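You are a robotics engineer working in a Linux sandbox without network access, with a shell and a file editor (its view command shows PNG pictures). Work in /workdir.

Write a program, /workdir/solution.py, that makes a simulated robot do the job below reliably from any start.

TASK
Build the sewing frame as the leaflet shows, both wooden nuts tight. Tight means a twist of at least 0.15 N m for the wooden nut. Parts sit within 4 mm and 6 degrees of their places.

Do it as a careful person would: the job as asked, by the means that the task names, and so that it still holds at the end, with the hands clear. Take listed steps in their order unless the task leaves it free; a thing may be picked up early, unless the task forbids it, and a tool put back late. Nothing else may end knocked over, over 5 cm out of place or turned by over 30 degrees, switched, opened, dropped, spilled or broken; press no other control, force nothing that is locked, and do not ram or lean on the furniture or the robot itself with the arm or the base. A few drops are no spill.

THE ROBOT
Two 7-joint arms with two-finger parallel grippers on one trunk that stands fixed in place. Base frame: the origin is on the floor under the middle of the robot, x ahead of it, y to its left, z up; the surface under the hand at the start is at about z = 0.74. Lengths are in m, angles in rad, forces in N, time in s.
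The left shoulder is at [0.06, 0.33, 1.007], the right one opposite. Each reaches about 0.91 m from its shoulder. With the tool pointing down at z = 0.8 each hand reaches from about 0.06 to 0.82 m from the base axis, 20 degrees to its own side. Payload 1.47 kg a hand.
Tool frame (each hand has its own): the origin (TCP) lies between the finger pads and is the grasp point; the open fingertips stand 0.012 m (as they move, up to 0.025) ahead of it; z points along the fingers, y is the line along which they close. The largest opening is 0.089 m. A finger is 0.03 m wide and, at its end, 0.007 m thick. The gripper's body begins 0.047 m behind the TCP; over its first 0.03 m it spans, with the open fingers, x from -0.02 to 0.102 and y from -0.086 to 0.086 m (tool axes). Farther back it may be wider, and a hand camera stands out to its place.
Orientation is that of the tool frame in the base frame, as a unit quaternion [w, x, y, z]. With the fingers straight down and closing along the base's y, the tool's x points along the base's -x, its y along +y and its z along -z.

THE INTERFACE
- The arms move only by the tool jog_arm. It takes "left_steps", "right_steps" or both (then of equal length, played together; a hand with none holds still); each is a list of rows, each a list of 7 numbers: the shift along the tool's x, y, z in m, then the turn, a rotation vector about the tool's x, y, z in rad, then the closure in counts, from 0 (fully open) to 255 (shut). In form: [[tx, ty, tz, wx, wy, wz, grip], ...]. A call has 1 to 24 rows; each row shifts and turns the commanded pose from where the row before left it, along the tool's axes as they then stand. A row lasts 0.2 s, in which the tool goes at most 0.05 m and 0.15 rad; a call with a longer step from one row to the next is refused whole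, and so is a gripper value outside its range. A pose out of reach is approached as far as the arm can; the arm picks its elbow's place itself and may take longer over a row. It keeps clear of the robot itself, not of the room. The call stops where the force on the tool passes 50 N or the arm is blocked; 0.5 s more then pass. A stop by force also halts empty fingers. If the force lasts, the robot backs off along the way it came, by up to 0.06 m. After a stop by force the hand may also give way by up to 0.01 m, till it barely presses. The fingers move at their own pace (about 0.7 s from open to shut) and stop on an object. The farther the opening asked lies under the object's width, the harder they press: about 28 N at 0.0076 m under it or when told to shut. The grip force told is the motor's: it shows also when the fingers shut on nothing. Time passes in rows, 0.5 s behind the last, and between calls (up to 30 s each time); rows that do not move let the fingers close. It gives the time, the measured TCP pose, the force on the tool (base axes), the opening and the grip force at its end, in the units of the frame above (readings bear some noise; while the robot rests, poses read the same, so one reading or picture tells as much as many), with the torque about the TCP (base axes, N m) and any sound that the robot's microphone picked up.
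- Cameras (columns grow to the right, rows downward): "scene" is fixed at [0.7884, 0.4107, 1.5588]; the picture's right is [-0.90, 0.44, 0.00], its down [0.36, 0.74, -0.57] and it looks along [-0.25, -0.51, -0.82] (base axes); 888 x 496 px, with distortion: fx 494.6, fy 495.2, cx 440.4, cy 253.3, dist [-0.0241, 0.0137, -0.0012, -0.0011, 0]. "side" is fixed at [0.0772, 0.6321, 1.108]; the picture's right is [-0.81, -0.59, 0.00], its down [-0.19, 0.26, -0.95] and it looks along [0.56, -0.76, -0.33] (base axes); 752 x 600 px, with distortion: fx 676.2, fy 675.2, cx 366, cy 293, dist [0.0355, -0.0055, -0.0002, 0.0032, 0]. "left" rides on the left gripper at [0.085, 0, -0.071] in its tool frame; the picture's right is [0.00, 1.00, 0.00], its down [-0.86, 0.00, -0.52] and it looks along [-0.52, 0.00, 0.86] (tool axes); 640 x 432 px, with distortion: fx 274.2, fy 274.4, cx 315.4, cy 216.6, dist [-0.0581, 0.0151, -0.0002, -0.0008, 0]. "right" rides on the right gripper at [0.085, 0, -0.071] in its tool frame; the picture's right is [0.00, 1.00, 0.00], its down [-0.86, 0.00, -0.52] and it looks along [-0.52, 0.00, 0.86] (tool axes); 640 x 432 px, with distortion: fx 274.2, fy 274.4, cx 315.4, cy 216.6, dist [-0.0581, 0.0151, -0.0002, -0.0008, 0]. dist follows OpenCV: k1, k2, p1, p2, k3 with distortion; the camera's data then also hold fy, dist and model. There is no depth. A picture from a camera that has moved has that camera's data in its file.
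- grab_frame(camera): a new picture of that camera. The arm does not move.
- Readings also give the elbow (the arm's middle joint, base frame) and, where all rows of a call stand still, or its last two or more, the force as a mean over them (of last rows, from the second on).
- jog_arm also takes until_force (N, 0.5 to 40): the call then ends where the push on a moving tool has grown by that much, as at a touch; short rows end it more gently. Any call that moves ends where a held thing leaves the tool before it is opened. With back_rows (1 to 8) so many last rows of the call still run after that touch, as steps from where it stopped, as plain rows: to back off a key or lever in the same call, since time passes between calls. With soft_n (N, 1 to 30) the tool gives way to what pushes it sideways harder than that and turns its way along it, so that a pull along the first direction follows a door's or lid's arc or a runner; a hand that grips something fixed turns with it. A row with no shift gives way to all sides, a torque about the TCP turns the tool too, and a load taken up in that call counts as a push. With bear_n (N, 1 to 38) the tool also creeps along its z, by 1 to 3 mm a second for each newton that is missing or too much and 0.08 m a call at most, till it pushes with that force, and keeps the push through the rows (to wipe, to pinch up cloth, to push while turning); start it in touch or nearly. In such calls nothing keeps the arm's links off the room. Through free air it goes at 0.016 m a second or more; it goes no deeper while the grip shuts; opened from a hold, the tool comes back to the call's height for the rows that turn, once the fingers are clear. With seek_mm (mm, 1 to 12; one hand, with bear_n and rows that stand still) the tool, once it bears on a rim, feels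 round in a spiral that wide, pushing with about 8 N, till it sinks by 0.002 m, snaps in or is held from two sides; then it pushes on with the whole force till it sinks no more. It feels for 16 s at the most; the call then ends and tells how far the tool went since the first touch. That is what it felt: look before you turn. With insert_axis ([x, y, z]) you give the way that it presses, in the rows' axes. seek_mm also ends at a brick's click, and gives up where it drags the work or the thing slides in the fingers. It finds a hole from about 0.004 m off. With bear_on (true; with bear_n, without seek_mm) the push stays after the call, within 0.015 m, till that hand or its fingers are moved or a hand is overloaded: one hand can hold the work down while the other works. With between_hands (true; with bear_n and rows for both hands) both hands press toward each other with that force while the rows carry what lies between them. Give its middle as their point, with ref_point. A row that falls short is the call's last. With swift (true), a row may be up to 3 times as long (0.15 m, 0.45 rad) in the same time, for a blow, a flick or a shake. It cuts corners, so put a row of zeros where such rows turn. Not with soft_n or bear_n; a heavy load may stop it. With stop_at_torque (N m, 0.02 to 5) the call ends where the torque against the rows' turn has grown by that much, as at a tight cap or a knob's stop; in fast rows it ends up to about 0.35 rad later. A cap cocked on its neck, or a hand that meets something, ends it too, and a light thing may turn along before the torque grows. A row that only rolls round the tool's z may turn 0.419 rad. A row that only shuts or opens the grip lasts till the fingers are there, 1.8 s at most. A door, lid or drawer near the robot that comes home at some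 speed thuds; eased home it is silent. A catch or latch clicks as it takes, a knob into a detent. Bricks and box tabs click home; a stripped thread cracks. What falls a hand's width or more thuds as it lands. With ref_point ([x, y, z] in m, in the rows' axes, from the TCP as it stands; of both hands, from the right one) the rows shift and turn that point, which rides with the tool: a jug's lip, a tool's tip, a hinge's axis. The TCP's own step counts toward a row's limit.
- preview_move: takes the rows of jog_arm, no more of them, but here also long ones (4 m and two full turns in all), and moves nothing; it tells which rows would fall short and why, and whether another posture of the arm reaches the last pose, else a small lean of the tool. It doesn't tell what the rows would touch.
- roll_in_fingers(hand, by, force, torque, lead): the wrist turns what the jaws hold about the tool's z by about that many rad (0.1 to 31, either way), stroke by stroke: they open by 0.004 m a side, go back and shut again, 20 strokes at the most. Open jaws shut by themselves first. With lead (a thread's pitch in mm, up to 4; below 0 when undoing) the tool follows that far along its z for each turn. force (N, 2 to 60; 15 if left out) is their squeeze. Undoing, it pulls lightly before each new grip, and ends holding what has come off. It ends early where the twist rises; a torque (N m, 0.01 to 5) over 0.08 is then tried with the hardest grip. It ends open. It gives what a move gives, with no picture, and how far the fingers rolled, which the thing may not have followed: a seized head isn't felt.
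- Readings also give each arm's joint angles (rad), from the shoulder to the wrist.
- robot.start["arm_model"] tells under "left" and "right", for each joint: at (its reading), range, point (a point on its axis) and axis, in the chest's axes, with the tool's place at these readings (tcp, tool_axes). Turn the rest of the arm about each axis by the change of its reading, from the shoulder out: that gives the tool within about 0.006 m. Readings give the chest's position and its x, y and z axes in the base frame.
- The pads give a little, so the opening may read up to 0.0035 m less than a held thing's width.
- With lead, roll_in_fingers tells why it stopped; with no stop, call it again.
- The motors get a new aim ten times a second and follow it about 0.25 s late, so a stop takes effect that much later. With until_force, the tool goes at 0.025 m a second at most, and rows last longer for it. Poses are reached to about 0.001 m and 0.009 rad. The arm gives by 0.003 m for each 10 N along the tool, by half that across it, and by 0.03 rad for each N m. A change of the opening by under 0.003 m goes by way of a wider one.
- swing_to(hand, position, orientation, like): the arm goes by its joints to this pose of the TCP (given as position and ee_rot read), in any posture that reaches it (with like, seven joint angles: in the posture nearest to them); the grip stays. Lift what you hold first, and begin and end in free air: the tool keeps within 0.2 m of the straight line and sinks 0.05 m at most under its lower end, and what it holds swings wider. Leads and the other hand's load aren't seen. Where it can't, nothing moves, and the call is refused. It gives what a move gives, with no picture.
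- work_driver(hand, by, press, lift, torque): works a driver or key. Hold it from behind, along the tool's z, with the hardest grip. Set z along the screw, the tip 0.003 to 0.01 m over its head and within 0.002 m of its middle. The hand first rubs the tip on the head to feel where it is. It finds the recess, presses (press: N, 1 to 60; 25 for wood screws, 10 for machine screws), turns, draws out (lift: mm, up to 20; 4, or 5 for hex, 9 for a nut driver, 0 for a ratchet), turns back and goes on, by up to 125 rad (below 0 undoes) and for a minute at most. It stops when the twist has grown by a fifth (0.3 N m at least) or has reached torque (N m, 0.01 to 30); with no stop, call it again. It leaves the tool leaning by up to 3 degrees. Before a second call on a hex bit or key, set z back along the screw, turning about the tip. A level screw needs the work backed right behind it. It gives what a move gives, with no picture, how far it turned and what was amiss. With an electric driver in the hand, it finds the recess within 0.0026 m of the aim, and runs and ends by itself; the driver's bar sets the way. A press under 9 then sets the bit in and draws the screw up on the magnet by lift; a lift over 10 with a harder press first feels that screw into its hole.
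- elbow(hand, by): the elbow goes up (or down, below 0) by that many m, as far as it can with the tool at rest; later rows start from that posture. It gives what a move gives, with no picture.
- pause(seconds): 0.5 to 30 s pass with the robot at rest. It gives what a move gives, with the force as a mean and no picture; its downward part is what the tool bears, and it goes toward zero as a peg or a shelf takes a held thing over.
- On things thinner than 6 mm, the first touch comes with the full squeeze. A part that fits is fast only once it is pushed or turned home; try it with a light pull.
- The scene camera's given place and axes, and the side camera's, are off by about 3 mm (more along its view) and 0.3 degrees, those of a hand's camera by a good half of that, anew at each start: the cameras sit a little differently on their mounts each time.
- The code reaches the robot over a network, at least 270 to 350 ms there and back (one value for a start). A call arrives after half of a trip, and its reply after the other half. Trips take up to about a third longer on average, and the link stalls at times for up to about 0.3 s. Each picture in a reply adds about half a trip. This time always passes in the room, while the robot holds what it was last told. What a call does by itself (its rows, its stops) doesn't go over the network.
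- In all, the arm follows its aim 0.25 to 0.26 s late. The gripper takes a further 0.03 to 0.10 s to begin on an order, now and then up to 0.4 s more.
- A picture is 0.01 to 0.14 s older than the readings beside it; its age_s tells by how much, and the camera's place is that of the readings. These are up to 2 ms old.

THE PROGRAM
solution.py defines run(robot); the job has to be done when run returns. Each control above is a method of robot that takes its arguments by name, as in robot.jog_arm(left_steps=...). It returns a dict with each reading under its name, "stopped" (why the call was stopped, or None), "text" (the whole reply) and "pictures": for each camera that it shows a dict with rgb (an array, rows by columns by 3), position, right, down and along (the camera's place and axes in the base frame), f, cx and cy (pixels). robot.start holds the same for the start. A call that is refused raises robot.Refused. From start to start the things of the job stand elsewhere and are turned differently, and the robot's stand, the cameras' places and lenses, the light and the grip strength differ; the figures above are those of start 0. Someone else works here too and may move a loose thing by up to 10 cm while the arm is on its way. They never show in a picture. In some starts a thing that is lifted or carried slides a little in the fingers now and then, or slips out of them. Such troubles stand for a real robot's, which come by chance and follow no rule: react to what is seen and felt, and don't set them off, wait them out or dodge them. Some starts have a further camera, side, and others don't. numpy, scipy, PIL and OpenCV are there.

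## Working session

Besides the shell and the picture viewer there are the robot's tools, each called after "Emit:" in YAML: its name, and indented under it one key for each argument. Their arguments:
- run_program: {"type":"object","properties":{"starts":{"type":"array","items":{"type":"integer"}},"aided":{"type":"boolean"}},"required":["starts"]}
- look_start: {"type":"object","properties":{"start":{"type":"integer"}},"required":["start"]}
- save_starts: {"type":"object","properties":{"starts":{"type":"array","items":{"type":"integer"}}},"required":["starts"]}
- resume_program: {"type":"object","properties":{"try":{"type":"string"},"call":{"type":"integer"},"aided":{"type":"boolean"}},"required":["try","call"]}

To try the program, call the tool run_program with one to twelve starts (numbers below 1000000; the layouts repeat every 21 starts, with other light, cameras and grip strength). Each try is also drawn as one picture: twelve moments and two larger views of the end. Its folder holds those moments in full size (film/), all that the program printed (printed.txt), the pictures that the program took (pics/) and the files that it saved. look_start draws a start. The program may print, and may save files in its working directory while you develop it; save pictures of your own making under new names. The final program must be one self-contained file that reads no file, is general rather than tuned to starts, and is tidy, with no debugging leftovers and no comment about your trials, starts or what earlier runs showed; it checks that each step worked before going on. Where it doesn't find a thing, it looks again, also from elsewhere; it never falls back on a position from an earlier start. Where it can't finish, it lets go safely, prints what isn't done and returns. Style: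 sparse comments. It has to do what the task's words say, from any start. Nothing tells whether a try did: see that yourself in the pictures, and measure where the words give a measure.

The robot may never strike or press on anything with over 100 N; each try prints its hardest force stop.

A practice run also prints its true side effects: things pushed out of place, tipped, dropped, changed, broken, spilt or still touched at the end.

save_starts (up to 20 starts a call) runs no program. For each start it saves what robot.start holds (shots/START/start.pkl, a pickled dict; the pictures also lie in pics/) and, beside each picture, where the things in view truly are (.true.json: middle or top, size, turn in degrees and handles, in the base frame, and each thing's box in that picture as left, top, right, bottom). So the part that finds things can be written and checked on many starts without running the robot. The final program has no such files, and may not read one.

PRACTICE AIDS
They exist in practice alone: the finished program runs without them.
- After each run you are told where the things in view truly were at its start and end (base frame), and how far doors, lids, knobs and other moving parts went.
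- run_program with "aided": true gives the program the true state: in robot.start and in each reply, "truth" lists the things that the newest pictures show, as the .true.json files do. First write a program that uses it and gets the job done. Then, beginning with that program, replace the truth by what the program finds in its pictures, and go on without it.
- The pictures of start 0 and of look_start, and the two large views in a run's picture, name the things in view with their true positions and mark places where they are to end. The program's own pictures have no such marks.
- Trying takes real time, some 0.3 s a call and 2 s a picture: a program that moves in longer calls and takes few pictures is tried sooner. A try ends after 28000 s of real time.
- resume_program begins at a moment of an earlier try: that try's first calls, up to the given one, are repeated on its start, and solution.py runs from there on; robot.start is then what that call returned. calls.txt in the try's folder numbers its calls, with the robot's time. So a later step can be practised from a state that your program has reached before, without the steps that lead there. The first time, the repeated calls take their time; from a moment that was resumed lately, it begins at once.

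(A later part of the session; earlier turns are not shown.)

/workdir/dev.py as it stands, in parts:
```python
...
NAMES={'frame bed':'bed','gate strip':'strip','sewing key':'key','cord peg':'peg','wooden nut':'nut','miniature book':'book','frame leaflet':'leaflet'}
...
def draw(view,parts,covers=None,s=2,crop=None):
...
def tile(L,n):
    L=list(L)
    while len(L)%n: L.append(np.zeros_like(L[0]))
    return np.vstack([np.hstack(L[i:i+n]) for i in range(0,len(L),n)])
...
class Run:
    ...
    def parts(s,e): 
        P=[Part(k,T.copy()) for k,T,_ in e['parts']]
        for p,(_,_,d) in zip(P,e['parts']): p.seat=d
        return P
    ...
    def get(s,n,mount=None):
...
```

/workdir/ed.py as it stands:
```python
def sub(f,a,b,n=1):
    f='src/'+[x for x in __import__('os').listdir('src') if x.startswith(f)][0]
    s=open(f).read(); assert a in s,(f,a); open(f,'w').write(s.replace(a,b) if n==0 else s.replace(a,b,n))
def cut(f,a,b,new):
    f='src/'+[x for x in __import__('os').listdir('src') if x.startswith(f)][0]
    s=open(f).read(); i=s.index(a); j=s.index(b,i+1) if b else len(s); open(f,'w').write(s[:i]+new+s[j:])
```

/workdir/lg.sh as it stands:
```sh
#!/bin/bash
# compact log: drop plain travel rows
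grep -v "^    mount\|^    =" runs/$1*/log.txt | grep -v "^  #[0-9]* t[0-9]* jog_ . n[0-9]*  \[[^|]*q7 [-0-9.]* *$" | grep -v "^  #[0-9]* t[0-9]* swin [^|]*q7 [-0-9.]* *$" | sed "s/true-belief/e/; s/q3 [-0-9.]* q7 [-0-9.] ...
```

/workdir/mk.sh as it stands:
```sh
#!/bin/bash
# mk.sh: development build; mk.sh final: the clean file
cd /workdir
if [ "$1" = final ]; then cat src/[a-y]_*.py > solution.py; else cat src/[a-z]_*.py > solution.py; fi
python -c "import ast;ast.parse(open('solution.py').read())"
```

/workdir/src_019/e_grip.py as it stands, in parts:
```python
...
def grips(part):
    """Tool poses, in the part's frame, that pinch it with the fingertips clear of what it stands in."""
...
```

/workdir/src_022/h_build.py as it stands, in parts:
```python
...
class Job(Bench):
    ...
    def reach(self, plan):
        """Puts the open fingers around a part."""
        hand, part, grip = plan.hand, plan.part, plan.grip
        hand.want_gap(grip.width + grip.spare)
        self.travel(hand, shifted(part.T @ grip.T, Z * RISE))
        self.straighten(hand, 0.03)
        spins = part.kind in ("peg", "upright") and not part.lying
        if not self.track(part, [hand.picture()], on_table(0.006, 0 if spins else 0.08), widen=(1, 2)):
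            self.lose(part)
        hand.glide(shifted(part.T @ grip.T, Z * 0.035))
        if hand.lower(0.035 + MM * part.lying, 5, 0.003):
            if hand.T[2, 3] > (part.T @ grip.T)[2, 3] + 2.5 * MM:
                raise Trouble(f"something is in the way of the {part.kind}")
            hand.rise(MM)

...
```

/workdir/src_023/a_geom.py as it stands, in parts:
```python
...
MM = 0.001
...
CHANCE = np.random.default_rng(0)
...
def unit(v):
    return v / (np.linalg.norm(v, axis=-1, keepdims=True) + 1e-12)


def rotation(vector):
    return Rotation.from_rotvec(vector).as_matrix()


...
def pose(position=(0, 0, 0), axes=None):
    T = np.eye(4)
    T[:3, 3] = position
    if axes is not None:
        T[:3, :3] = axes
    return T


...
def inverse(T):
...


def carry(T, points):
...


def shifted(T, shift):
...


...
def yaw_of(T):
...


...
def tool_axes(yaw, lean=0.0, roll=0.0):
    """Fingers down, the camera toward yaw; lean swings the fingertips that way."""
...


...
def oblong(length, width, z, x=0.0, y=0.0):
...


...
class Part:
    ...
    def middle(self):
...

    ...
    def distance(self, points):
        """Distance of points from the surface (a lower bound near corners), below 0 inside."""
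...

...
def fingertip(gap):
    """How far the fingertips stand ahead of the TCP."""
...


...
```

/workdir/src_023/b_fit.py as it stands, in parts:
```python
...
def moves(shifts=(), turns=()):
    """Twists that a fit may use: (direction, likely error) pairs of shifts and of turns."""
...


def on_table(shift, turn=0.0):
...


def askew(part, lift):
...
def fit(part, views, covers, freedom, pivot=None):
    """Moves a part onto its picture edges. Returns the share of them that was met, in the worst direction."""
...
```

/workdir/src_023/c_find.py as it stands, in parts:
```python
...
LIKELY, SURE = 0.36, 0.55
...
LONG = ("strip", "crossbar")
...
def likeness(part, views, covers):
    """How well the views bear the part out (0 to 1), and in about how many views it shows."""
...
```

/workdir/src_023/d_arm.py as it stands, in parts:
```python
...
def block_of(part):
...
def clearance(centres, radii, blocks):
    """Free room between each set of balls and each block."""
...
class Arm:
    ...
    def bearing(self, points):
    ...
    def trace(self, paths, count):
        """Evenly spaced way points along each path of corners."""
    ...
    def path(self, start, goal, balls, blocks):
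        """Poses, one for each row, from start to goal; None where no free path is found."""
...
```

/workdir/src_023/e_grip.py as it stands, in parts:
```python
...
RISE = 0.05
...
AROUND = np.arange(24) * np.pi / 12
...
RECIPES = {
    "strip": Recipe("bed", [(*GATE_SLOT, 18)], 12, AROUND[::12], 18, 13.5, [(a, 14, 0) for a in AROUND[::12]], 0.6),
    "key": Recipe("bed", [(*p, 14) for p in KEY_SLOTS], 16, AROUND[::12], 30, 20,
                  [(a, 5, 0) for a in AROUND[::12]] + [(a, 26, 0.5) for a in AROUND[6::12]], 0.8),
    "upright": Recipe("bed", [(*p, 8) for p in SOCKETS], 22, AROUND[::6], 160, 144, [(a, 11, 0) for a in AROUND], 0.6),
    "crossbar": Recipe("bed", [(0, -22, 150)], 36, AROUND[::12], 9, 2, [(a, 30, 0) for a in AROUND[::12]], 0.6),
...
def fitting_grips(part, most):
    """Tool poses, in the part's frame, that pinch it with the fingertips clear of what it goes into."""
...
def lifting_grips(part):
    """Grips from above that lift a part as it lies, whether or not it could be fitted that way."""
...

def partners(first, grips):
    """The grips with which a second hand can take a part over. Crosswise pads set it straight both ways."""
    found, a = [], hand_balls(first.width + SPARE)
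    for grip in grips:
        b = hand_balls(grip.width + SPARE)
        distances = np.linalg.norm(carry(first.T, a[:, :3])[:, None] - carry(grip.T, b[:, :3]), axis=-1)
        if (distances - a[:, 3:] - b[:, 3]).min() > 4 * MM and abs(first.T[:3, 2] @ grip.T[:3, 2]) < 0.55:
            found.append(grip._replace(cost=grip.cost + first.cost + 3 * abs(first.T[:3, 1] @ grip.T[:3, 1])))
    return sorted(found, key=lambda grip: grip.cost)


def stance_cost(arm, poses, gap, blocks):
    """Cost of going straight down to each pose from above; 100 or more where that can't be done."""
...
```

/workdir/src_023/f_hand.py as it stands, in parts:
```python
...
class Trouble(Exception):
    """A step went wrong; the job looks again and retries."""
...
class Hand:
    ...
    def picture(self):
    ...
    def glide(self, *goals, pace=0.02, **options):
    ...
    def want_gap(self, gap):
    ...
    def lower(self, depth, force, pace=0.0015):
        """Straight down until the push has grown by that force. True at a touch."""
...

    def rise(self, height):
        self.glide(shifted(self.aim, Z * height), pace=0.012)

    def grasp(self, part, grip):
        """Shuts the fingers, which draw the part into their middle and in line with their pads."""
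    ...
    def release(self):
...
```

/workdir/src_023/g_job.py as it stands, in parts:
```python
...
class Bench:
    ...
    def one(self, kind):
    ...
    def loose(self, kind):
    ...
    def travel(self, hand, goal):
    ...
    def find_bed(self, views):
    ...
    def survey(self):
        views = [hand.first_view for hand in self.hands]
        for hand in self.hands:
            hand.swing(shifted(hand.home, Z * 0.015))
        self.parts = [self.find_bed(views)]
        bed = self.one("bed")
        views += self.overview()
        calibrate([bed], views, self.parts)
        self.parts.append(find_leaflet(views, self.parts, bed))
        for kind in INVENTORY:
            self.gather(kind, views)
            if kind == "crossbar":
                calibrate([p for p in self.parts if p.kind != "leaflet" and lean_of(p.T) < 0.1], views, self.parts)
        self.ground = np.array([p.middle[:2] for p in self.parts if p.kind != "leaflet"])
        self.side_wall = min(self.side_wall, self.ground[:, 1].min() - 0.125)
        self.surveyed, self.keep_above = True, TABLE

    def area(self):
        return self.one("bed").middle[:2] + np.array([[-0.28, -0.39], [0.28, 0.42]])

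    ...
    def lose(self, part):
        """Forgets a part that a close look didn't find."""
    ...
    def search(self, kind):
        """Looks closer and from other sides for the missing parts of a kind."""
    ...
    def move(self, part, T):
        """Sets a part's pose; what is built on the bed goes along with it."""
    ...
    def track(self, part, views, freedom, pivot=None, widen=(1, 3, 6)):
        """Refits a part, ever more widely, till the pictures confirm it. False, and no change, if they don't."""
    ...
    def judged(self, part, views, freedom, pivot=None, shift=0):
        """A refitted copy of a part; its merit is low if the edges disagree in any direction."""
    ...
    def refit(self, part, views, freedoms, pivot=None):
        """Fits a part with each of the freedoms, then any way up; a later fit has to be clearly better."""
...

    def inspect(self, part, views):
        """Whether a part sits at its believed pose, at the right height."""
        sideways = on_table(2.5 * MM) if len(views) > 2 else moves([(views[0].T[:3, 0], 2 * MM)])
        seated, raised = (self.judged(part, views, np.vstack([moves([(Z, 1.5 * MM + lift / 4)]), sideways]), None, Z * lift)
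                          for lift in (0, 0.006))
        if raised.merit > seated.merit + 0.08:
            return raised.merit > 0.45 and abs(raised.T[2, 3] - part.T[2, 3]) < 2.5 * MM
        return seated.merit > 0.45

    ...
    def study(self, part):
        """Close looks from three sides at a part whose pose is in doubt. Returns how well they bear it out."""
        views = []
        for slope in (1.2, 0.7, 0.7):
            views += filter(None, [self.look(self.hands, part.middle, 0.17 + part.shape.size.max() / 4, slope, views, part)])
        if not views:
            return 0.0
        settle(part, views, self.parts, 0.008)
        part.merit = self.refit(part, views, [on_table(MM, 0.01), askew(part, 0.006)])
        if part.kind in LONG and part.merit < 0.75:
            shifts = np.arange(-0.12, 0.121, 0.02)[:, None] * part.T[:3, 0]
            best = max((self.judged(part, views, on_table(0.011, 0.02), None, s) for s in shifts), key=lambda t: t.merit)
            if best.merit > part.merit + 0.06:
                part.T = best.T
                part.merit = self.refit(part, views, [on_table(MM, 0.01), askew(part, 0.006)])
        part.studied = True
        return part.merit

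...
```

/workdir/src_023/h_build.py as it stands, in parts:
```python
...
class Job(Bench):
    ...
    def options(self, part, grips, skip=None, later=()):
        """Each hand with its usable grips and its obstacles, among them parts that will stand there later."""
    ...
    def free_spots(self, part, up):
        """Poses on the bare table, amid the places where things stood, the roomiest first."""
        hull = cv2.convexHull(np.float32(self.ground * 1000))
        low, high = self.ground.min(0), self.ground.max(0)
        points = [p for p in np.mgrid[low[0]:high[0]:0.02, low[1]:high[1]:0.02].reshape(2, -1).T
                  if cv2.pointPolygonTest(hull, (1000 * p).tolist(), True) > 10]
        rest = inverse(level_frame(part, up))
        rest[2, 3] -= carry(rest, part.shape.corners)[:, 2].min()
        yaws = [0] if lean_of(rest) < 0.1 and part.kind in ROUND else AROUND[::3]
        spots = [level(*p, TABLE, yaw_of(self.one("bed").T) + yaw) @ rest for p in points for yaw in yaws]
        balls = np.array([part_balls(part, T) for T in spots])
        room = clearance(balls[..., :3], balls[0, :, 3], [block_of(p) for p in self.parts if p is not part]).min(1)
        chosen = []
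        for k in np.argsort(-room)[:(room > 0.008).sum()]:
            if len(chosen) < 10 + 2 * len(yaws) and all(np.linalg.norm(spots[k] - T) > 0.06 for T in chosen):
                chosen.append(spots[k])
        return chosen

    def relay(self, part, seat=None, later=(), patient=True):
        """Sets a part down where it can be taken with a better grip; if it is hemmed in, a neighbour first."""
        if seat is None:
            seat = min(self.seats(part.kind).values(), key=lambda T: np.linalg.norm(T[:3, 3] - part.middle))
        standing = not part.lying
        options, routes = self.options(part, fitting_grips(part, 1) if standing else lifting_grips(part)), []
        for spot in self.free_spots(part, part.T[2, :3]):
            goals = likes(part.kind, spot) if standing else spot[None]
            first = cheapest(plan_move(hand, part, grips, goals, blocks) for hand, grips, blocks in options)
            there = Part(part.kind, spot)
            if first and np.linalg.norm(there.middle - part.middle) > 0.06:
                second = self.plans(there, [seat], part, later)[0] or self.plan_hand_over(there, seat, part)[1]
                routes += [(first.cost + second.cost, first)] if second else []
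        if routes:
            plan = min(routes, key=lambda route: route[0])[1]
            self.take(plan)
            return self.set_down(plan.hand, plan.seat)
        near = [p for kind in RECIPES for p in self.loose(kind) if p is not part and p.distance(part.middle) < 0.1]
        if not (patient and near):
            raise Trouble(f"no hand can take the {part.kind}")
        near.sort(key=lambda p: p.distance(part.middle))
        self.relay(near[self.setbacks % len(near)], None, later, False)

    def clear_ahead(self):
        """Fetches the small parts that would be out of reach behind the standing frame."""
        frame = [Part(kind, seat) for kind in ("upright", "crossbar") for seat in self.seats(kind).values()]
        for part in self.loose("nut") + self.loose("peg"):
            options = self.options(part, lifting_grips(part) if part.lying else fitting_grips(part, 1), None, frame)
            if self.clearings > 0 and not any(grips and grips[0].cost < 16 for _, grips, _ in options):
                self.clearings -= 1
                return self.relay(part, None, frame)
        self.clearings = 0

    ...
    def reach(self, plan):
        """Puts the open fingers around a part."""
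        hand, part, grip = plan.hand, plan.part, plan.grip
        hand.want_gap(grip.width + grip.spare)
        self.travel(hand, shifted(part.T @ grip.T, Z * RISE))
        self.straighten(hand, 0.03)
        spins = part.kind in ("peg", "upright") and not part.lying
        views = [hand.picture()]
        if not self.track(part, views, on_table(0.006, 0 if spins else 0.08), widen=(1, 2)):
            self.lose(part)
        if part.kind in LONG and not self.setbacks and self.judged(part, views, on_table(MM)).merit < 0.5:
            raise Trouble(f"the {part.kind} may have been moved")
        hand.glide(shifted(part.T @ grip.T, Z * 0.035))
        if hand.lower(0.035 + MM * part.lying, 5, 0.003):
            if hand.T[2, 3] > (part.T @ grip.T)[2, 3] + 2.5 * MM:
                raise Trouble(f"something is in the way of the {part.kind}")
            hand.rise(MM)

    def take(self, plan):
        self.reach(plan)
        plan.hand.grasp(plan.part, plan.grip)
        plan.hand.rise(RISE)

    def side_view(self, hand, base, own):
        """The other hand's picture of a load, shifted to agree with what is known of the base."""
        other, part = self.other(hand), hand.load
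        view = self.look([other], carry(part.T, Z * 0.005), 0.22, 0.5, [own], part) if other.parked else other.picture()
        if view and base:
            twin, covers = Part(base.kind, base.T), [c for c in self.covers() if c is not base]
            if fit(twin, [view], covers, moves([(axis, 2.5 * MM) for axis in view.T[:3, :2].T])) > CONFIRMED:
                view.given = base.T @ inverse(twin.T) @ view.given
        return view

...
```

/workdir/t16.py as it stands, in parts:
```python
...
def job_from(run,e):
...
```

Emit:
run_program:
  starts: [0]
  aided: true

```text
start 0: the program ran to its end; ended at 89 s after 37 calls; force stops 0; side effects: none; picture: runs/024_start0/film.png
truly, at the start (base frame, m): frame bed middle [0.61, -0.02, 0.755], turned -89.0 degrees; upright middle [0.752, -0.016, 0.828], turned -149.0 degrees; upright middle [0.779, 0.228, 0.828], turned 9.0 degrees; crossbar middle [0.493, -0.023, 0.748], turned -88.0 degrees; gate strip middle [0.421, 0.046, 0.751], turned 93.0 degrees; sewing key middle [0.443, -0.25, 0.777], turned -84.0 degrees; cord peg middle [0.731, -0.083, 0.763], turned -124.0 degrees; sewing key middle [0.487, -0.245, 0.777], turned -84.0 degrees; cord peg middle [0.569, -0.325, 0.763], turned -122.0 degrees; sewing key middle [0.53, -0.241, 0.777], turned -84.0 degrees; cord peg middle [0.588, -0.202, 0.77], turned 84.0 degrees; wooden nut middle [0.474, 0.167, 0.747], turned -144.0 degrees; wooden nut middle [0.46, 0.244, 0.747], turned 35.0 degrees; peg block middle [0.552, -0.238, 0.757], turned -84.0 degrees; upright block middle [0.645, 0.185, 0.755], turned -90.0 degrees; miniature book middle [0.585, 0.315, 0.749], turned -87.0 degrees
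truly, at the end (base frame, m): frame bed middle [0.592, -0.044, 0.755], turned -89.0 degrees; upright middle [0.752, -0.016, 0.828], turned -149.0 degrees; upright middle [0.779, 0.228, 0.828], turned 9.0 degrees; crossbar middle [0.471, -0.022, 0.748], turned -88.0 degrees; gate strip middle [0.421, 0.046, 0.751], turned 93.0 degrees; sewing key middle [0.443, -0.25, 0.777], turned -84.0 degrees; cord peg middle [0.731, -0.083, 0.763], turned -124.0 degrees; sewing key middle [0.487, -0.245, 0.777], turned -84.0 degrees; cord peg middle [0.569, -0.325, 0.763], turned -122.0 degrees; sewing key middle [0.53, -0.241, 0.777], turned -84.0 degrees; cord peg middle [0.588, -0.202, 0.77], turned 84.0 degrees; wooden nut middle [0.474, 0.167, 0.747], turned -144.0 degrees; wooden nut middle [0.46, 0.244, 0.747], turned 35.0 degrees; peg block middle [0.552, -0.238, 0.757], turned -84.0 degrees; upright block middle [0.645, 0.185, 0.755], turned -90.0 degrees; miniature book middle [0.585, 0.315, 0.749], turned -87.0 degrees
truly, parts that move: brown mailer right front ear turns from 90 (shut) to 0 (open) degrees: -0 at the start, -0 to -0 on the way, -0 at the end; brown mailer right inner wall turns from 90 (shut) to 0 (open) degrees: -0 at the start, -0 to -0 on the way, -0 at the end
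crossbar force 4 lean 0 0 asked [-25.0 -0.0 -0.0] moved [-22.0 1.0 0.0] (-88.0, 0) (-88.0, 0) [ 1.  -0.3  2.9]
, line 1877, in run
    job.build()
    ~~~~~~~~~^^
  File "solution.py", line 1992, in _build
    c=self.one('crossbar'); _drag(self,Rr,c,-X*0.025,4); _drag(self,Rr,c,X*0.025,8,0.5,0)
                                                         ~~~~~^^^^^^^^^^^^^^^^^^^^^^^^^^^
  File "solution.py", line 1986, in _drag
    T=pose(top-low,R); hand.want_gap(0); job.travel(hand,shifted(T,Z*0.03)); a=_truth(hand,part)
                                         ~~~~~~~~~~^^^^^^^^^^^^^^^^^^^^^^^^
  File "solution.py", line 1202, in travel
    raise Trouble("no free path")
<run_path>.Trouble: no free path
```

```bash
cd /workdir && tail -n +45 runs/024_start0/log.txt | grep "#" | cut -c1-250; python - <<'E'
import pickle
for e in pickle.load(open('runs/024_start0/trace.pkl','rb')):
    print(e['tag'],e['n'],[t['centre'] for t in e['truth'] if t['name']=='frame bed'])
E
```

```text
  #30 t77 jog_ r n10  [565.6 -67.3 886.4] F[-0.1, 0.2, 0.2] M[0.0, 0.0, 0.05] w0.0 q3 0.16 q7 0.4 
  #31 t79 jog_ r n5  [493.3 -23.4 810.7] F[1.0, -0.2, -0.9] M[0.01, 0.01, 0.03] w0.0 q3 0.32 q7 0.1 
  #32 t81 swin r n0  [493.9 -23.6 810.4] F[0.3, 0.1, 0.7] M[0.02, 0.0, 0.01] w0.0 q3 0.01 q7 0.0 
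  #33 pic7 right
  #34 t85 jog_ r n14 {'until_force': 3} [493.4 -23.3 780.2] F[1.3, 0.1, -0.4] M[0.0, 0.0, 0.04] w0.0 q3 0.01 q7 0.0 stopped in row 12 (right hand): the force on the tool changed by as much as was asked; the commanded pose now lies on the row's line, 
  #35 t87 jog_ r n7 {'bear_n': 4, 'insert_axis': [-0.0, -0.0, 0.9999999999999999]} [469.1 -22.9 780.3] F[1.0, -0.3, 2.9] M[-0.04, -0.02, 0.03] w0.0 q3 0.02 q7 0.0 
  #36 t89 jog_ r n4  [467.6 -23.0 818.0] F[0.2, -0.6, 0.5] M[0.01, -0.01, -0.03] w0.0 q3 0.03 q7 0.0 
  #37 pic8 right
pic left 7 [[0.61, -0.02, 0.755]]
pic left 10 [[0.61, -0.02, 0.755]]
pic left 13 [[0.61, -0.02, 0.755]]
pic right 21 [[0.61, -0.02, 0.755]]
pic right 25 [[0.61, -0.02, 0.755]]
pic right 29 [[0.61, -0.02, 0.755]]
survey 29 [[0.61, -0.02, 0.755]]
pic right 33 [[0.592, -0.044, 0.755]]
pic right 37 [[0.592, -0.044, 0.755]]
```

```bash
cd /workdir && export OMP_NUM_THREADS=1 OPENBLAS_NUM_THREADS=1 && cat > e25.py <<'E'
from ed import *
sub('g_','''        self.ground = np.array([p.middle[:2] for p in self.parts if p.kind != "leaflet"])
''','''        self.ground = np.array([p.middle[:2] for p in self.parts if p.kind != "leaflet"])
''')
sub('g_','''    def area(self):
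''','''    def inland(self, point):
        """How far a point lies inside the outline of the places where things stood, which is surely table."""
        return cv2.pointPolygonTest(cv2.convexHull(np.float32(self.ground / MM)), (point[:2] / MM).tolist(), True) * MM

    def area(self):
''')
cut('h_','        hull = cv2.convexHull','        rest = inverse(level_frame','''        low, high = self.ground.min(0), self.ground.max(0)
        points = [p for p in np.mgrid[low[0]:high[0]:0.02, low[1]:high[1]:0.02].reshape(2, -1).T if self.inland(p) > 0.01]
''')
sub('h_','''        near = [p for kind in RECIPES''','''        if self.drag(part):
            return
        near = [p for kind in RECIPES''')
sub('h_','''    def clear_ahead(self):''','''    def ways_out(self, part):
        """For each direction, the room that a part can slide to without leaving what it lies on, and that shift."""
        shape, others = part.shape, [p for p in self.parts if p is not part]
        inner = shape.size / 2 - 2 * MM
        points = carry(part.T, np.clip(shape.edges[:, :3], shape.middle - inner, shape.middle + inner))
        foot = np.r_[part.middle[:2], points[:, 2].min() - 0.01]
        under = next((p for p in others if p.distance(foot) < 0), None)
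        depth = (lambda point: -under.distance(point)) if under else self.inland
        for yaw in yaw_of(self.one("bed").T) + AROUND:
            shifts = np.arange(0.005, 0.16, 0.005)[:, None] * rotation(Z * yaw)[:, 0]
            room = clearance(points + shifts[:, None], 0, [block_of(p) for p in others if p is not under]).min(1)
            borne = np.array([depth(foot + shift) for shift in shifts]) > min(depth(foot), 0.008) - MM
            free = np.logical_and.accumulate((room > 0) & borne)
            if free[3]:
                k = (np.minimum(room, 0.06) - 0.1 * np.linalg.norm(shifts, axis=1))[3:free.sum()].argmax() + 3
                yield room[k], shifts[k]

    def plan_drag(self, part):
        """The hand, its pose on the part's top and the shift after which the part can best be gripped."""
        corners, best = carry(part.T, part.shape.corners), (50, None, None, None)
        top = corners[corners[:, 2] > corners[:, 2].max() - 3 * MM - 0.02 * part.shape.size.max()].mean(0)
        tips, stances = oblong(30, 14, fingertip(0) / MM), []
        for hand in self.hands:
            poses, blocks = [], self.blocks(hand, part, True)
            for turn, lean, roll in itertools.product(np.arange(-2, 2.1, 0.4), *[np.arange(-0.7, 0.8, 0.35)] * 2):
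                R = tool_axes(hand.arm.bearing(top) + turn, lean, roll)
                ends = tips @ R.T
                poses.append(pose(top - ends[ends[:, 2] < ends[:, 2].min() + MM].mean(0), R))
            poses = np.array(poses)
            costs = stance_cost(hand.arm, poses, 0, blocks) + 12 * (1 + poses[:, 2, 2])
            easiest = np.argsort(costs)[:40]
            stances.append((hand, poses[easiest], costs[easiest], blocks))
        for room, shift in sorted(self.ways_out(part), key=lambda way: -way[0])[:10]:
            there = Part(part.kind, shifted(part.T, shift))
            after = min(grips[0].cost if grips else 50 for _, grips, _ in self.options(there, first_grips(there), part))
            for hand, poses, costs, blocks in stances if after < best[0] else ():
                along = np.max([stance_cost(hand.arm, pose(shift * t) @ poses, 0, blocks) for t in (0.3, 0.65, 1)], 0)
                total = after + (costs + along) / 2 + 4 * np.exp(-room / 0.02) + self.setbacks * CHANCE.random()
                if total.min() < best[0]:
                    best = total.min(), hand, poses[total.argmin()], shift
        return best[1:]

    def drag(self, part):
        """Slides a hemmed-in part clear, with the shut fingertips pressed on it. False if there is no way to."""
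        tall = not part.lying and part.kind in ("key", "upright", "peg")
        hand, T, shift = (None,) * 3 if tall else self.plan_drag(part)
        if hand:
            hand.want_gap(0)
            self.travel(hand, shifted(T, Z * 0.035))
            hand.slide(0.045, shift)
            part.T, self.setbacks = shifted(part.T, shift), self.setbacks + 1
            if self.study(part) < LIKELY:
                self.lose(part)
        return bool(hand)

    def clear_ahead(self):''')
sub('h_','''        options, routes = self.options(part, fitting_grips(part, 1) if standing else lifting_grips(part)), []''','''        options, routes = self.options(part, first_grips(part)), []''')
sub('h_','''self.options(part, lifting_grips(part) if part.lying else fitting_grips(part, 1), None, frame)''','''self.options(part, first_grips(part), None, frame)''')
sub('e_','''def partners(''','''def first_grips(part):
    return lifting_grips(part) if part.lying else fitting_grips(part, 1)


def partners(''')
sub('f_','''    def rise(self''','''    def slide(self, depth, shift):
        """Comes down on a thing, draws it along by friction and lifts off."""
        if self.lower(depth, 3, 0.003):
            self.glide(shifted(self.aim, shift), pace=0.007, bear_n=4, insert_axis=(-self.aim[2, :3]).tolist())
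            self.aim = self.T
        self.rise(RISE)

    def rise(self''')
sub('z_',"'nudge'","'drag'")
E
python e25.py && ./mk.sh && cat > t20.py <<'E'
from t16 import *
for run,kinds in(('023_start22',['peg']),('023_start23',['strip','crossbar'])):
    J,r=job_from(run,lambda r:[e for e in r.ev if e['tag']=='study'][-1])
    for k in kinds:
        p=J.loose(k)[0]; t=time.time(); W=sorted(J.ways_out(p),key=lambda w:-w[0]); print(k,len(W),[(round(a*1e3),(b[:2]*1e3).round()) for a,b in W[:5]])
        h,T,s=J.plan_drag(p); print(h and (h.name,T[:3,2].round(2),s.round(3)),time.time()-t)
E
python t20.py
```

```text
peg 17 [(61, array([-98.,  70.])), (55, array([-112.,   42.])), (16, array([20.,  3.])), (15, array([-20.,   2.])), (13, array([18.,  8.]))]
('left', array([ 0.64, -0.04, -0.76]), array([-0.112,  0.042,  0.   ])) 1.5737278461456299
strip 5 [(5, array([  1., -20.])), (4, array([-1., 20.])), (3, array([  6., -19.])), (3, array([ 4., 19.])), (0, array([ -4., -19.]))]
None 1.2325963973999023
crossbar 13 [(34, array([-71.,  37.])), (22, array([-24.,  -7.])), (21, array([-68.,  16.])), (21, array([-20.,  -1.])), (18, array([-25., -16.]))]
('right', array([ 0.,  0., -1.]), array([-0.071,  0.037,  0.   ])) 0.8426814079284668
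```

```bash
cd /workdir && for k in strip key upright crossbar nut peg; do echo -n "$k: "; cat runs/023_*/log.txt | grep "^< insert $k" | awk '{print $NF}' | sort | uniq -c | tr '\n' ' '; echo; done; grep -h "REFUSED\|EXCEPTION" runs/023_*/log.txt | cut -c1-150 | sed 's/#[0-9]* //' | sort | uniq -c; for s in 3 12; do grep "torque grew" runs/023_start$s/log.txt | cut -c1-170; done; cat > forces.py <<'E'
import re,sys,glob,numpy as np
for f in sorted(glob.glob(f'runs/{sys.argv[1]}*/log.txt')):
    ctx=''
    for l in open(f):
        if l.startswith('>'): ctx=l.strip()[:30]
        m=re.search(r' F\[([^]]*)\]',l)
        if m:
            F=np.array(eval(m.group(1)))
            if np.linalg.norm(F)>float(sys.argv[2]): print(f[5:-8],ctx,'|',l.strip()[:150])
E
python forces.py 023 10; ./lg.sh 023_start17 170 | grep -B22 -A3 "^< inspect crossbar.*False" | head -40
```

```text
strip:      11 True 
key:       2 False      31 True 
upright:       2 False      21 True 
crossbar:       1 False      11 True 
nut:      22 True 
peg:      32 True 
  #570 t1318 jog_ r n13 {'stop_at_torque': 0.23800000000000002} [689.6 -12.6 938.6] F[0.3, -0.2, 1.2] M[-0.03, -0.01, -0.18] w39.9 q3 -0.24 q7 1.1 stopped in row 13 (righ
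  #574 t1323 jog_ r n8 {'stop_at_torque': 0.23800000000000002} [690.8 -12.9 938.7] F[-0.8, 0.9, 0.3] M[-0.01, -0.03, -0.1] w40.1 q3 -0.24 q7 1.1 stopped in row 3 (right h
  #496 t1213 jog_ l n24 {'stop_at_torque': 0.23800000000000002} [682.5 18.2 935.3] F[-1.4, 0.5, -1.8] M[0.03, -0.01, -0.16] w38.0 q3 0.01 q7 0.7 stopped in row 6 (left ha
  #503 t1223 jog_ l n12 {'stop_at_torque': 0.23800000000000002} [682.7 19.3 935.7] F[0.5, 1.5, -0.4] M[0.02, 0.0, -0.17] w39.8 q3 0.07 q7 0.4 stopped in row 3 (left hand)
  #507 t1228 jog_ l n9 {'stop_at_torque': 0.23800000000000002} [683.5 19.3 935.2] F[-0.1, 0.5, -0.1] M[0.04, 0.04, -0.08] w39.6 q3 0.08 q7 0.4 stopped in row 2 (left hand
023_start25 > insert key[605.1 -44.9 823.0 | #77 t164 jog_ r n8 {'bear_n': 8, 'soft_n': 1, 'insert_axis': [-0.0020335281142026943, -1.2699370331404043e-09, 0.9999979323795669]} [605.5 -45.9 800.0
< take crossbar e [2.1 96.9 -0.3] yaw 0.6 tilt 0/0.2 
> put crossbar[394.9 56.1 798.3] left cost 2.4 lean -10 w 30+14
  #254 pic48 left
    held crossbar e [2.4 96.3 -0.3] yaw 0.5 tilt 0/0.3
    fit 0.99 l0.99 v1 moved [0.5 0.6 0.0] [ 0.  0. -0.] bed e [-0.3 -2.0 0.0] yaw -0.2 tilt 0/0.0
    fit 0.39 l0.35 v1 moved [0.3 -0.0 0.0] [0. 0. 0.] crossbar e [2.0 96.3 -0.3] yaw 0.5 tilt 0/0.3
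  #256 t477 l n7  5} [489.1 -13.2 957.2] F[0.2, -0.1, -1.4] w29.9  
  #257 t483 l n24  5} [488.8 -13.7 921.6] F[-0.5, -0.2, 3.3] w29.9  
  #258 t485 l n7  5} [489.0 -14.2 910.0] F[-0.1, -0.1, 1.6] w29.9  
< insert crossbar e [2.6 89.5 35.8] yaw -0.1 tilt 20/0.5 False
  #259 pic49 left
    held crossbar e [2.9 88.7 35.8] yaw -0.1 tilt 20/0.6
  #267 pic50 right
    fit 0.16 l0.13 v2 moved [-0.4 -2.1 -1.9] [-0.6  0.1 -0. ] crossbar e [3.4 90.8 36.8] yaw -0.0 tilt 19/0.0
    fit 0.14 l0.13 v2 moved [0.8 7.3 8.6] [ 3.6 -0.1  0. ] crossbar e [2.1 81.4 26.2] yaw -0.1 tilt 19/4.2
    fit 0.16 l0.15 v2 moved [0.0 -3.1 11.4] [ 9.7 -0.3  0. ] crossbar e [2.9 91.9 23.4] yaw -0.1 tilt 19/10.4
    fit 0.16 l0.11 v2 moved [-0.1 1.1 0.0] [0. 0. 0.] crossbar e [3.0 87.6 34.8] yaw -0.1 tilt 19/0.6
< put crossbar e [2.9 88.7 34.8] yaw -0.1 tilt 19/0.6 
  #270 pic51 left
  #271 pic52 right
    fit 0.22 l0.12 v2 moved [1.9 -0.1 2.7] [0. 0. 0.] crossbar e [59.9 52.4 -122.7] yaw -5.2 tilt 180/0.0
    fit 0.40 l0.18 v2 moved [-2.7 0.1 3.1] [0. 0. 0.] crossbar e [64.4 52.3 -129.1] yaw -5.2 tilt 180/0.0
< inspect crossbar e [61.7 52.3 -120.0] yaw -5.2 tilt 180/0.0 False
> resurvey  
  #287 pic53 left
  #290 pic54 left
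```

```bash
cd /workdir && ./lg.sh 023_start17 170 | grep -B12 -m1 "^< take crossbar"; export OMP_NUM_THREADS=1 OPENBLAS_NUM_THREADS=1; cat > t20.py <<'E'
from dev import *
r=Run('023_start17'); ims=[]
for n in(47,48):
    v,P=r.get(n); P=r.parts([e for e in r.ev if e['pics']==n and e['tag']=='fit'][-1]); c=[p for p in P if p.kind=='crossbar'][0]
    ims.append(draw(v,[c],P,1))
cv2.imwrite('v/a.png',tile(ims,2))
E
python t20.py
```

```text
< insert upright e [0.3 -0.9 0.2] yaw -0.3 tilt 0/0.3 True
< put upright e [0.3 -0.9 0.2] yaw -0.3 tilt 0/0.3 
  #237 pic45 left
  #238 pic46 right
    fit 0.55 l0.71 v2 moved [-0.7 -0.6 0.2] [0. 0. 0.] upright e [0.5 -0.5 -0.2] yaw -0.2 tilt 0/0.0
    fit 0.38 l0.69 v2 moved [-0.6 -0.5 -4.5] [0. 0. 0.] upright e [0.4 -0.6 -1.5] yaw -0.2 tilt 0/0.0
< inspect upright e [-0.2 -1.1 0.0] yaw -0.2 tilt 0/0.0 True
> take crossbar[395.2 56.1 748.0] left cost 2.4 lean -10 w 30+14
  #248 pic47 left
    fit 0.99 l0.99 v1 moved [0.1 -0.1 0.0] [ 0.   0.  -0.1] crossbar e [-0.3 -1.0 0.0] yaw -0.6 tilt 0/0.0
    fit 0.99 l0.97 v1 moved [0.0 -0.1 0.0] [0. 0. 0.] crossbar e [-0.3 -0.9 0.0] yaw -0.6 tilt 0/0.0
  #250 t467 l n12  5} [394.8 52.5 768.6] F[-0.8, 0.6, 0.3] w44.0  
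< take crossbar e [2.1 96.9 -0.3] yaw 0.6 tilt 0/0.2 
```

View /workdir/v/a.png

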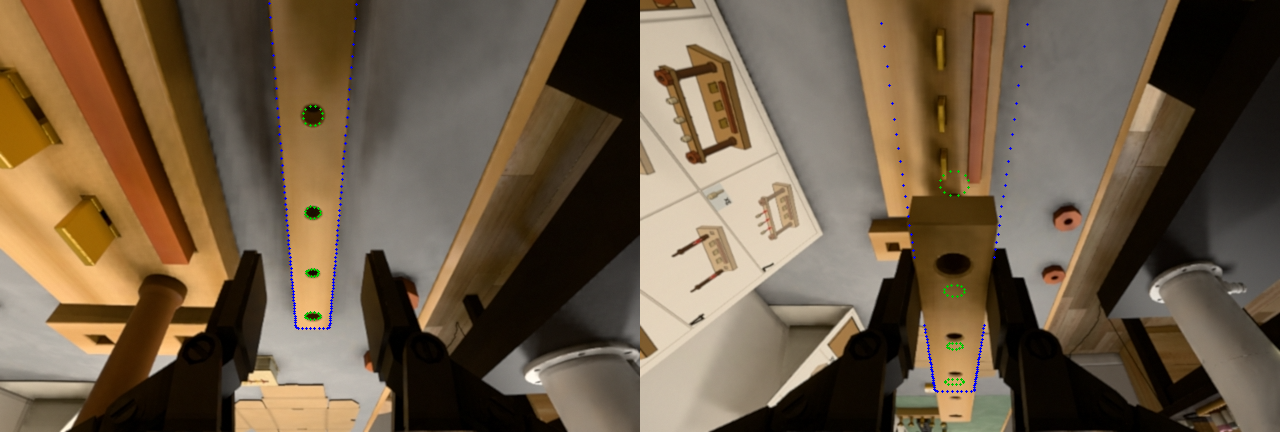

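```bash
cd /workdir && export OMP_NUM_THREADS=1 OPENBLAS_NUM_THREADS=1; cat > t20.py <<'E'
from dev import *
out={'strip':[],'crossbar':[]}
for run in [os.path.basename(d) for d in sorted(glob.glob('runs/02[23]_*'))]:
    r=Run(run); seen=set()
    for e in r.pics:
        H=e['hands'][e['tag'][4:]]
        if H['load'] is None or e['parts'][H['load']][0] not in out or e['parts'][H['load']][0] in seen: continue
        v,P=r.get(e['pics']); p=v.load; seen.add(p.kind); row=[]
        for s in(0,0.012,-0.02,0.055):
            t=Part(p.kind,p.T@pose(X*s)); sup=fit(t,[v],[],on_table(2*MM,0.01)); row.append(likeness(t,[v],[])[0]*min(1,sup/0.55))
        out[p.kind].append(row)
for k,o in out.items(): print(k); print(np.array(o).T.round(2))
E
python t20.py
```

```text
strip
[[0.95 0.89 0.98 0.87 0.95 0.92 0.88 0.63 0.97 0.91 0.98 0.89 0.96 0.95 0.74 0.9  0.82 0.96 0.99 0.52 0.11]
 [0.74 0.04 0.14 0.09 0.16 0.36 0.04 0.02 0.04 0.5  0.17 0.06 0.52 0.47 0.03 0.45 0.03 0.76 0.05 0.84 0.05]
 [0.24 0.85 0.32 0.05 0.22 0.23 0.09 0.18 0.12 0.21 0.27 0.71 0.32 0.28 0.13 0.25 0.11 0.27 0.14 0.21 0.01]
 [0.13 0.22 0.08 0.09 0.08 0.06 0.16 0.16 0.3  0.06 0.11 0.39 0.07 0.04 0.16 0.09 0.13 0.11 0.45 0.06 0.09]]
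crossbar
[[0.64 0.68 0.94 0.44 0.66 0.73 0.19 0.91 0.92 0.9  0.66 0.95 0.18 0.62 0.95 0.68 0.87 0.66 0.7  0.9 ]
 [0.06 0.05 0.19 0.07 0.15 0.28 0.15 0.08 0.08 0.22 0.08 0.07 0.16 0.18 0.09 0.4  0.39 0.07 0.25 0.07]
 [0.03 0.05 0.12 0.03 0.1  0.06 0.16 0.05 0.11 0.08 0.06 0.11 0.22 0.03 0.13 0.08 0.05 0.03 0.03 0.05]
 [0.48 0.6  0.2  0.46 0.12 0.49 0.15 0.57 0.65 0.12 0.57 0.55 0.05 0.36 0.2  0.12 0.76 0.56 0.65 0.61]]
```

```bash
cd /workdir && export OMP_NUM_THREADS=1 OPENBLAS_NUM_THREADS=1; cat > e26.py <<'E'
from ed import *
cut('g_','        if part.kind in LONG and part.merit < 0.75:','        part.studied = True','''        if part.kind in LONG and part.merit < 0.75 and self.comb(part, views):
            part.merit = self.refit(part, views, [on_table(MM, 0.01), askew(part, 0.006)])
''')
sub('g_','''    def inspect(self''','''    def comb(self, part, views):
        """A long part also fits its edges when shifted along itself. True if it was put right by such a shift."""
        here = self.judged(part, views, on_table(2 * MM, 0.01))
        along, across = part.T[:3, 0], unit(np.cross(part.T[:3, 0], Z))
        freedom = moves([(along, 0.009), (across, 2 * MM)], [(Z, 0.015)])
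        trials = [self.judged(part, views, freedom, None, along * shift) for shift in np.arange(-0.12, 0.121, 0.015)]
        best = max(trials, key=lambda trial: trial.merit)
        better = best.merit > max(here.merit + 0.08, 0.4) and np.linalg.norm(best.middle - part.middle) > 5 * MM
        if better:
            part.T = best.T
        return better

    def inspect(self''')
sub('h_','''        views = [hand.picture()]
        if not self.track(part, views, on_table(0.006, 0 if spins else 0.08), widen=(1, 2)):
            self.lose(part)
        if part.kind in LONG and not self.setbacks and self.judged(part, views, on_table(MM)).merit < 0.5:
            raise Trouble(f"the {part.kind} may have been moved")
''','''        if not self.track(part, [hand.picture()], on_table(0.006, 0 if spins else 0.08), widen=(1, 2)):
            self.lose(part)
''')
cut('h_','    def take(self','    def side_view','''    def take(self, plan):
        hand, part = plan.hand, plan.part
        self.reach(plan)
        hand.grasp(part, plan.grip)
        if part.kind in LONG and self.setbacks < 3 and self.comb(part, [hand.picture()]):
            hand.release()
            raise Trouble(f"the {part.kind} was moved")
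        hand.rise(RISE)

''')
E
python e26.py; cat > t20.py <<'E'
from t16 import *
J,_=job_from('023_start17',lambda r:r.ev[-1]); J.parts=[]
for kind in LONG:
  for run in [os.path.basename(d) for d in sorted(glob.glob('runs/02[23]_*'))]:
    r=Run(run)
    for e in r.pics:
        H=e['hands'][e['tag'][4:]]
        if H['load'] is None or e['parts'][H['load']][0]!=kind: continue
        v,P=r.get(e['pics']); p=v.load; row=[]
        tr=[t for t in e['truth'] if NAMES.get(t['name'],t['name'])==kind][0]; t0=time.time()
        for s in(0,0.012,0.055,-0.09):
            t=Part(p.kind,p.T@pose(X*s)); b=J.comb(t,[v]); row.append('%d:%3.0f'%(b,1000*np.linalg.norm(tr['centre']-t.middle)))
        print(kind[0],run[2:].replace('_start','/'),' '.join(row),end=' | '); break
  print('%.1fs'%((time.time()-t0)/4))
E
python t20.py
```

```text
s 2/11 0:  1 1:  0 1:  0 1:  0 | s 2/12 0:  2 1:  1 1:  1 1:  1 | s 2/13 0:  1 1:  1 1:  1 1:  1 | s 2/14 1:102 1:102 1:102 1:  0 | s 2/15 0:  0 1:  1 1:  1 1:  1 | s 2/17 0:  3 1:  1 1:  1 1:  1 | s 2/18 0:  2 1: 85 1:  1 1:  1 | s 2/19 0:  2 1:  3 1: 90 1:208 | s 2/3 0:  1 1:  1 1:  1 1:  1 | s 2/9 0:  1 1:  1 1:  1 1:  1 | s 3/11 0:  1 1:  1 1:  1 1:  1 | s 3/12 0:  2 1:  1 1:  1 1:  1 | s 3/15 0:  0 1:  1 1:  1 1:  1 | s 3/17 0:  2 1:  1 1:  1 1:  1 | s 3/19 0:  1 1:  2 1:  1 1:  1 | s 3/21 0:  0 1:  1 1:  1 1:  1 | s 3/22 0:  1 1: 95 1: 95 1:  0 | s 3/25 0:  1 1:  1 1:  1 1:  1 | s 3/27 0:  1 1:  0 1: 64 1:  0 | s 3/29 1: 10 0: 11 1:  9 1: 10 | s 3/3 0: 42 0: 44 1:168 1:216 | 0.3s
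c 2/11 0:  1 1:  1 1:  1 1:  1 | c 2/12 0:  2 1:  1 1:  1 1:  1 | c 2/13 0:  1 1:  1 1:  1 1:  1 | c 2/14 0:  1 1: 55 0: 56 1:185 | c 2/17 0:  2 1: 54 1:  2 1: 54 | c 2/18 0:  2 1:  1 1:  1 1:  1 | c 2/19 1:  3 1:  3 1:  3 1:  3 | c 2/3 0:  1 1:  1 1:  1 1:  1 | c 2/9 0:  1 1:  1 1:  1 1:  1 | c 3/11 0:  1 1:  1 1:  1 1:  1 | c 3/12 0:  2 1:  2 1:  2 1:  2 | c 3/15 0:  1 1:  2 1:  2 1:  2 | c 3/17 1:  1 1:  1 1:  2 0:186 | c 3/19 0:  2 1:  2 1:  2 1:  2 | c 3/21 0:  0 1:  1 1:  1 1:  1 | c 3/22 0:  2 1: 56 1: 56 1: 56 | c 3/25 0:  1 1:  0 1:  0 1:  0 | c 3/27 0:  1 1:  1 1:  1 1:  1 | c 3/29 0:  1 1:  1 0: 56 1:  1 | c 3/3 0:  2 1:  2 1:  2 1:  2 | 0.3s
```

```bash
cd /workdir && python - <<'E'
from ed import *
sub('g_','''        better = best.merit > max(here.merit + 0.08, 0.4) and np.linalg.norm(best.middle - part.middle) > 5 * MM
''','''        better = best.merit > max(1.25 * here.merit, 0.4) and np.linalg.norm(best.middle - part.middle) > 5 * MM
''')
E
cat > mv.py <<'E'
import pickle,glob,numpy as np,sys,re
for d in sorted(glob.glob(f'runs/{sys.argv[1]}_*')):
    try: ev=pickle.load(open(d+'/trace.pkl','rb'))
    except Exception: continue
    first={}; out=[]
    for e in ev:
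        for t in e['truth']:
            n=t['name']
            if n in('frame bed','peg block','upright block','miniature book','crossbar','gate strip') and 'centre' in t:
                c=np.array(t['centre'])
                if n not in first: first[n]=c,t['yaw']
                elif first[n] is not None and c[2]>first[n][0][2]+0.004: first[n]=None
                elif first[n] is not None and np.linalg.norm(c-first[n][0])>0.006: out.append(f"{n} {((c-first[n][0])*1000).round()} {t['yaw']-first[n][1]:.0f}deg call {e['n']}"); first[n]=None
    tr=[l.strip()[9:] for l in open(d+'/printed.txt') if l.startswith('Trouble') and 'purpose' not in l]
    if out or tr: print(d[5:],out,tr[:3])
E
python mv.py '0[12][0-9]' | cut -c1-210 | tail -42
```

```text
010_start2 ['frame bed [ 0. -9.  0.] 0deg call 39'] []
014_start14 ['frame bed [ -5. -13.   0.] 0deg call 35'] []
016_start14 ['frame bed [-3. -6.  0.] 1deg call 130'] ["the key won't go in.", 'the upright slipped out.', 'no hand can take the upright.']
016_start7 ['upright block [ 0. 14.  0.] -12deg call 451'] ["the key won't go in.", "the nut isn't seated.", "a upright wasn't found."]
017_start16 ['frame bed [-6. -1.  0.] 0deg call 107'] ["the bed isn't where it was."]
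017_start7 ['frame bed [4. 8. 0.] 0deg call 143'] ["the strip won't go in.", "the key isn't seated.", "a key wasn't found."]
018_start16 [] ["the nut isn't seated."]
018_start5 ['gate strip [ 35. -59.   0.] -1deg call 25'] ['something is in the way of the strip.', "the bed isn't where it was.", "a nut won't tighten."]
019_start3 [] ['something is in the way of the crossbar.', 'something is in the way of the crossbar.', 'something is in the way of the crossbar.']
019_start4 [] ['the strip slipped out.', "the strip isn't where it was.", 'the nut slipped out.']
019_start6 [] ["the peg isn't seated."]
020_start12 [] ['no hand can take the nut.', 'no hand can take the nut.', 'no hand can take the nut.']
020_start20 [] ['the crossbar slipped out.']
020_start3 ['peg block [-4. -5.  0.] -3deg call 185', 'upright block [2. 7. 0.] 9deg call 239'] ['the strip slipped out.', 'the key slipped out.', 'the nut slipped out.']
021_start12 [] ['no hand can take the nut.', 'no hand can take the nut.', 'no hand can take the nut.']
021_start3 [] ['the nut slipped out.', "the nut isn't where it was.", "the nut isn't where it was."]
022_start11 [] ['a move was cut short.', "the nut won't go in."]
022_start12 [] ['the fingers lost the nut.', 'jog_arm was refused (row 1 steps farther than a row can; nothing moved).']
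022_start13 [] ['the fingers missed the nut.']
022_start17 [] ['the upright sits askew in the fingers.']
022_start19 ['crossbar [  5. -67.   0.] 0deg call 154'] ["the crossbar doesn't look seated.", "the crossbar isn't where it was.", "the crossbar isn't where it was."]
022_start3 [] ["the key doesn't look seated.", "the nut doesn't look seated.", 'the peg slipped out.']
023_start15 [] ['the key slipped out.']
023_start17 [] ['the upright slipped out.', "the crossbar doesn't look seated."]
023_start22 [] ["the peg isn't where it was.", 'no hand can take the peg.', 'no hand can take the peg.']
023_start23 [] ['no hand can take the crossbar.', 'no hand can take the crossbar.', 'no hand can take the crossbar.']
023_start25 [] ['the nut slipped out.']
023_start3 [] ['the strip slipped out.']
024_start0 ['frame bed [-18. -24.   0.] 0deg call 33', 'crossbar [-22.   1.   0.] 0deg call 37'] []
```

```bash
cd /workdir && export OMP_NUM_THREADS=1 OPENBLAS_NUM_THREADS=1; cat > t21.py <<'E'
from t16 import *
for run in('023_start3','023_start11','023_start15','023_start21','023_start29'):
  for which in(0,-1):
    J,r=job_from(run,lambda r:[e for e in r.ev if e['tag']=='resurvey'][which]); e=[e for e in r.ev if e['tag']=='resurvey'][which]
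    mounts={h.name:h.mount for h in J.hands}
    for h in J.hands: h.mount[:]=e['hands'][h.name]['mount']
    V=[]
    for n in range(e['pics']-5,e['pics']+1):
        v=r.get(n)[0]; v.mount=mounts[v.hand]; V.append(v)
    bed=J.one('bed'); T0=bed.T; row=['%s n%d l%.2f'%(run[4:],sum(bool(p.seat) for p in J.parts),likeness(bed,V,J.parts)[0])]
    for s in((0.0275,0),(0.055,0),(-0.04,0.01),(0.02,0.03),(0,0.06)):
        J.move(bed,T0@pose((*s,0))); ok=J.track(bed,V,on_table(0.004,0.02)); row.append('%d:%.0f l%.2f'%(ok,1000*np.linalg.norm(bed.T[:3,3]-T0[:3,3]),likeness(bed,V,J.parts)[0]))
    J.look=lambda *a:None
    try: f=J.find_bed(list(V)); row.append('found %.1f m%.2f'%(1000*np.linalg.norm(f.T[:3,3]-T0[:3,3]),f.merit))
    except Trouble: row.append('not found')
    print(' | '.join(row))
# single view, as in sight
for run in('023_start3','023_start11','023_start15','023_start21','023_start29','023_start12'):
    r=Run(run); e=[e for e in r.pics if e['hands'][e['tag'][4:]]['load'] is not None and e['pics']>7][0]
    J,_=job_from(run,lambda r:e); v=r.get(e['pics'])[0]; bed=J.one('bed'); T0=bed.T; row=[]
    for s in((0,0),(0.0275,0),(0.055,0),(-0.02,0),(-0.04,0.005),(0.02,0.03),(0,0.02),(0.09,0)):
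        J.move(bed,T0@pose((*s,0))); ok=J.track(bed,[v],on_table(0.004,0.02),widen=(1,3)); row.append('%d:%.0f l%.2f'%(ok,1000*np.linalg.norm(bed.T[:3,3]-T0[:3,3]),likeness(bed,[v],J.parts)[0]))
    print(' | '.join(row))
E
python t21.py; cat runs/02[23]_*/log.txt | grep "fit .* bed" | awk '{print substr($3,2)}' | sort -n | awk '{a[NR]=$1} END{print NR,a[1],a[3],a[10],a[int(NR/4)],a[int(NR/2)]}'
```

```text
start3 n0 l0.92 | 1:0 l0.92 | 0:55 l0.32 | 0:41 l0.12 | 0:36 l0.08 | 0:60 l0.14 | found 0.4 m0.74
start3 n12 l0.85 | 0:28 l0.36 | 0:55 l0.32 | 0:41 l0.21 | 0:36 l0.12 | 0:60 l0.10 | not found
start11 n12 l0.79 | 1:0 l0.79 | 0:55 l0.38 | 0:41 l0.09 | 0:36 l0.05 | 0:60 l0.12 | not found
start11 n12 l0.79 | 1:0 l0.79 | 0:55 l0.38 | 0:41 l0.09 | 0:36 l0.05 | 0:60 l0.12 | not found
start15 n3 l0.87 | 1:0 l0.87 | 0:55 l0.31 | 0:41 l0.10 | 0:36 l0.08 | 0:60 l0.14 | found 0.4 m0.72
start15 n12 l0.98 | 1:0 l0.98 | 0:55 l0.47 | 0:41 l0.08 | 0:36 l0.05 | 0:60 l0.12 | found 0.3 m0.55
start21 n1 l0.98 | 1:0 l0.98 | 0:55 l0.35 | 0:41 l0.21 | 0:36 l0.07 | 0:60 l0.14 | found 0.1 m0.88
start21 n12 l0.93 | 0:27 l0.38 | 0:55 l0.32 | 0:41 l0.19 | 0:36 l0.11 | 0:60 l0.09 | found 0.2 m0.56
start29 n0 l0.97 | 1:0 l0.97 | 0:55 l0.47 | 0:41 l0.08 | 0:36 l0.07 | 0:60 l0.15 | found 0.2 m0.98
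start29 n12 l0.93 | 0:27 l0.55 | 0:55 l0.48 | 0:41 l0.28 | 0:36 l0.11 | 0:60 l0.10 | not found
1:0 l0.98 | 0:27 l0.53 | 0:55 l0.56 | 1:28 l0.62 | 0:40 l0.10 | 0:36 l0.01 | 0:20 l0.05 | 0:90 l0.40
1:1 l0.94 | 1:28 l0.63 | 1:55 l0.73 | 1:20 l0.72 | 0:40 l0.02 | 0:36 l0.02 | 0:20 l0.02 | 0:90 l0.10
1:1 l0.89 | 1:27 l0.60 | 1:55 l0.71 | 1:20 l0.58 | 0:40 l0.06 | 0:36 l0.01 | 0:20 l0.09 | 0:90 l0.54
1:0 l0.99 | 1:27 l0.68 | 1:55 l0.78 | 0:20 l0.72 | 0:40 l0.06 | 0:36 l0.02 | 0:20 l0.02 | 0:90 l0.56
1:0 l0.93 | 0:28 l0.64 | 0:55 l0.71 | 1:28 l0.62 | 0:40 l0.09 | 0:36 l0.01 | 0:20 l0.02 | 0:90 l0.44
1:1 l0.95 | 0:27 l0.47 | 0:55 l0.55 | 0:20 l0.63 | 0:40 l0.04 | 0:36 l0.03 | 0:20 l0.06 | 0:90 l0.55
194 0.54 0.58 0.65 0.93 0.97
```

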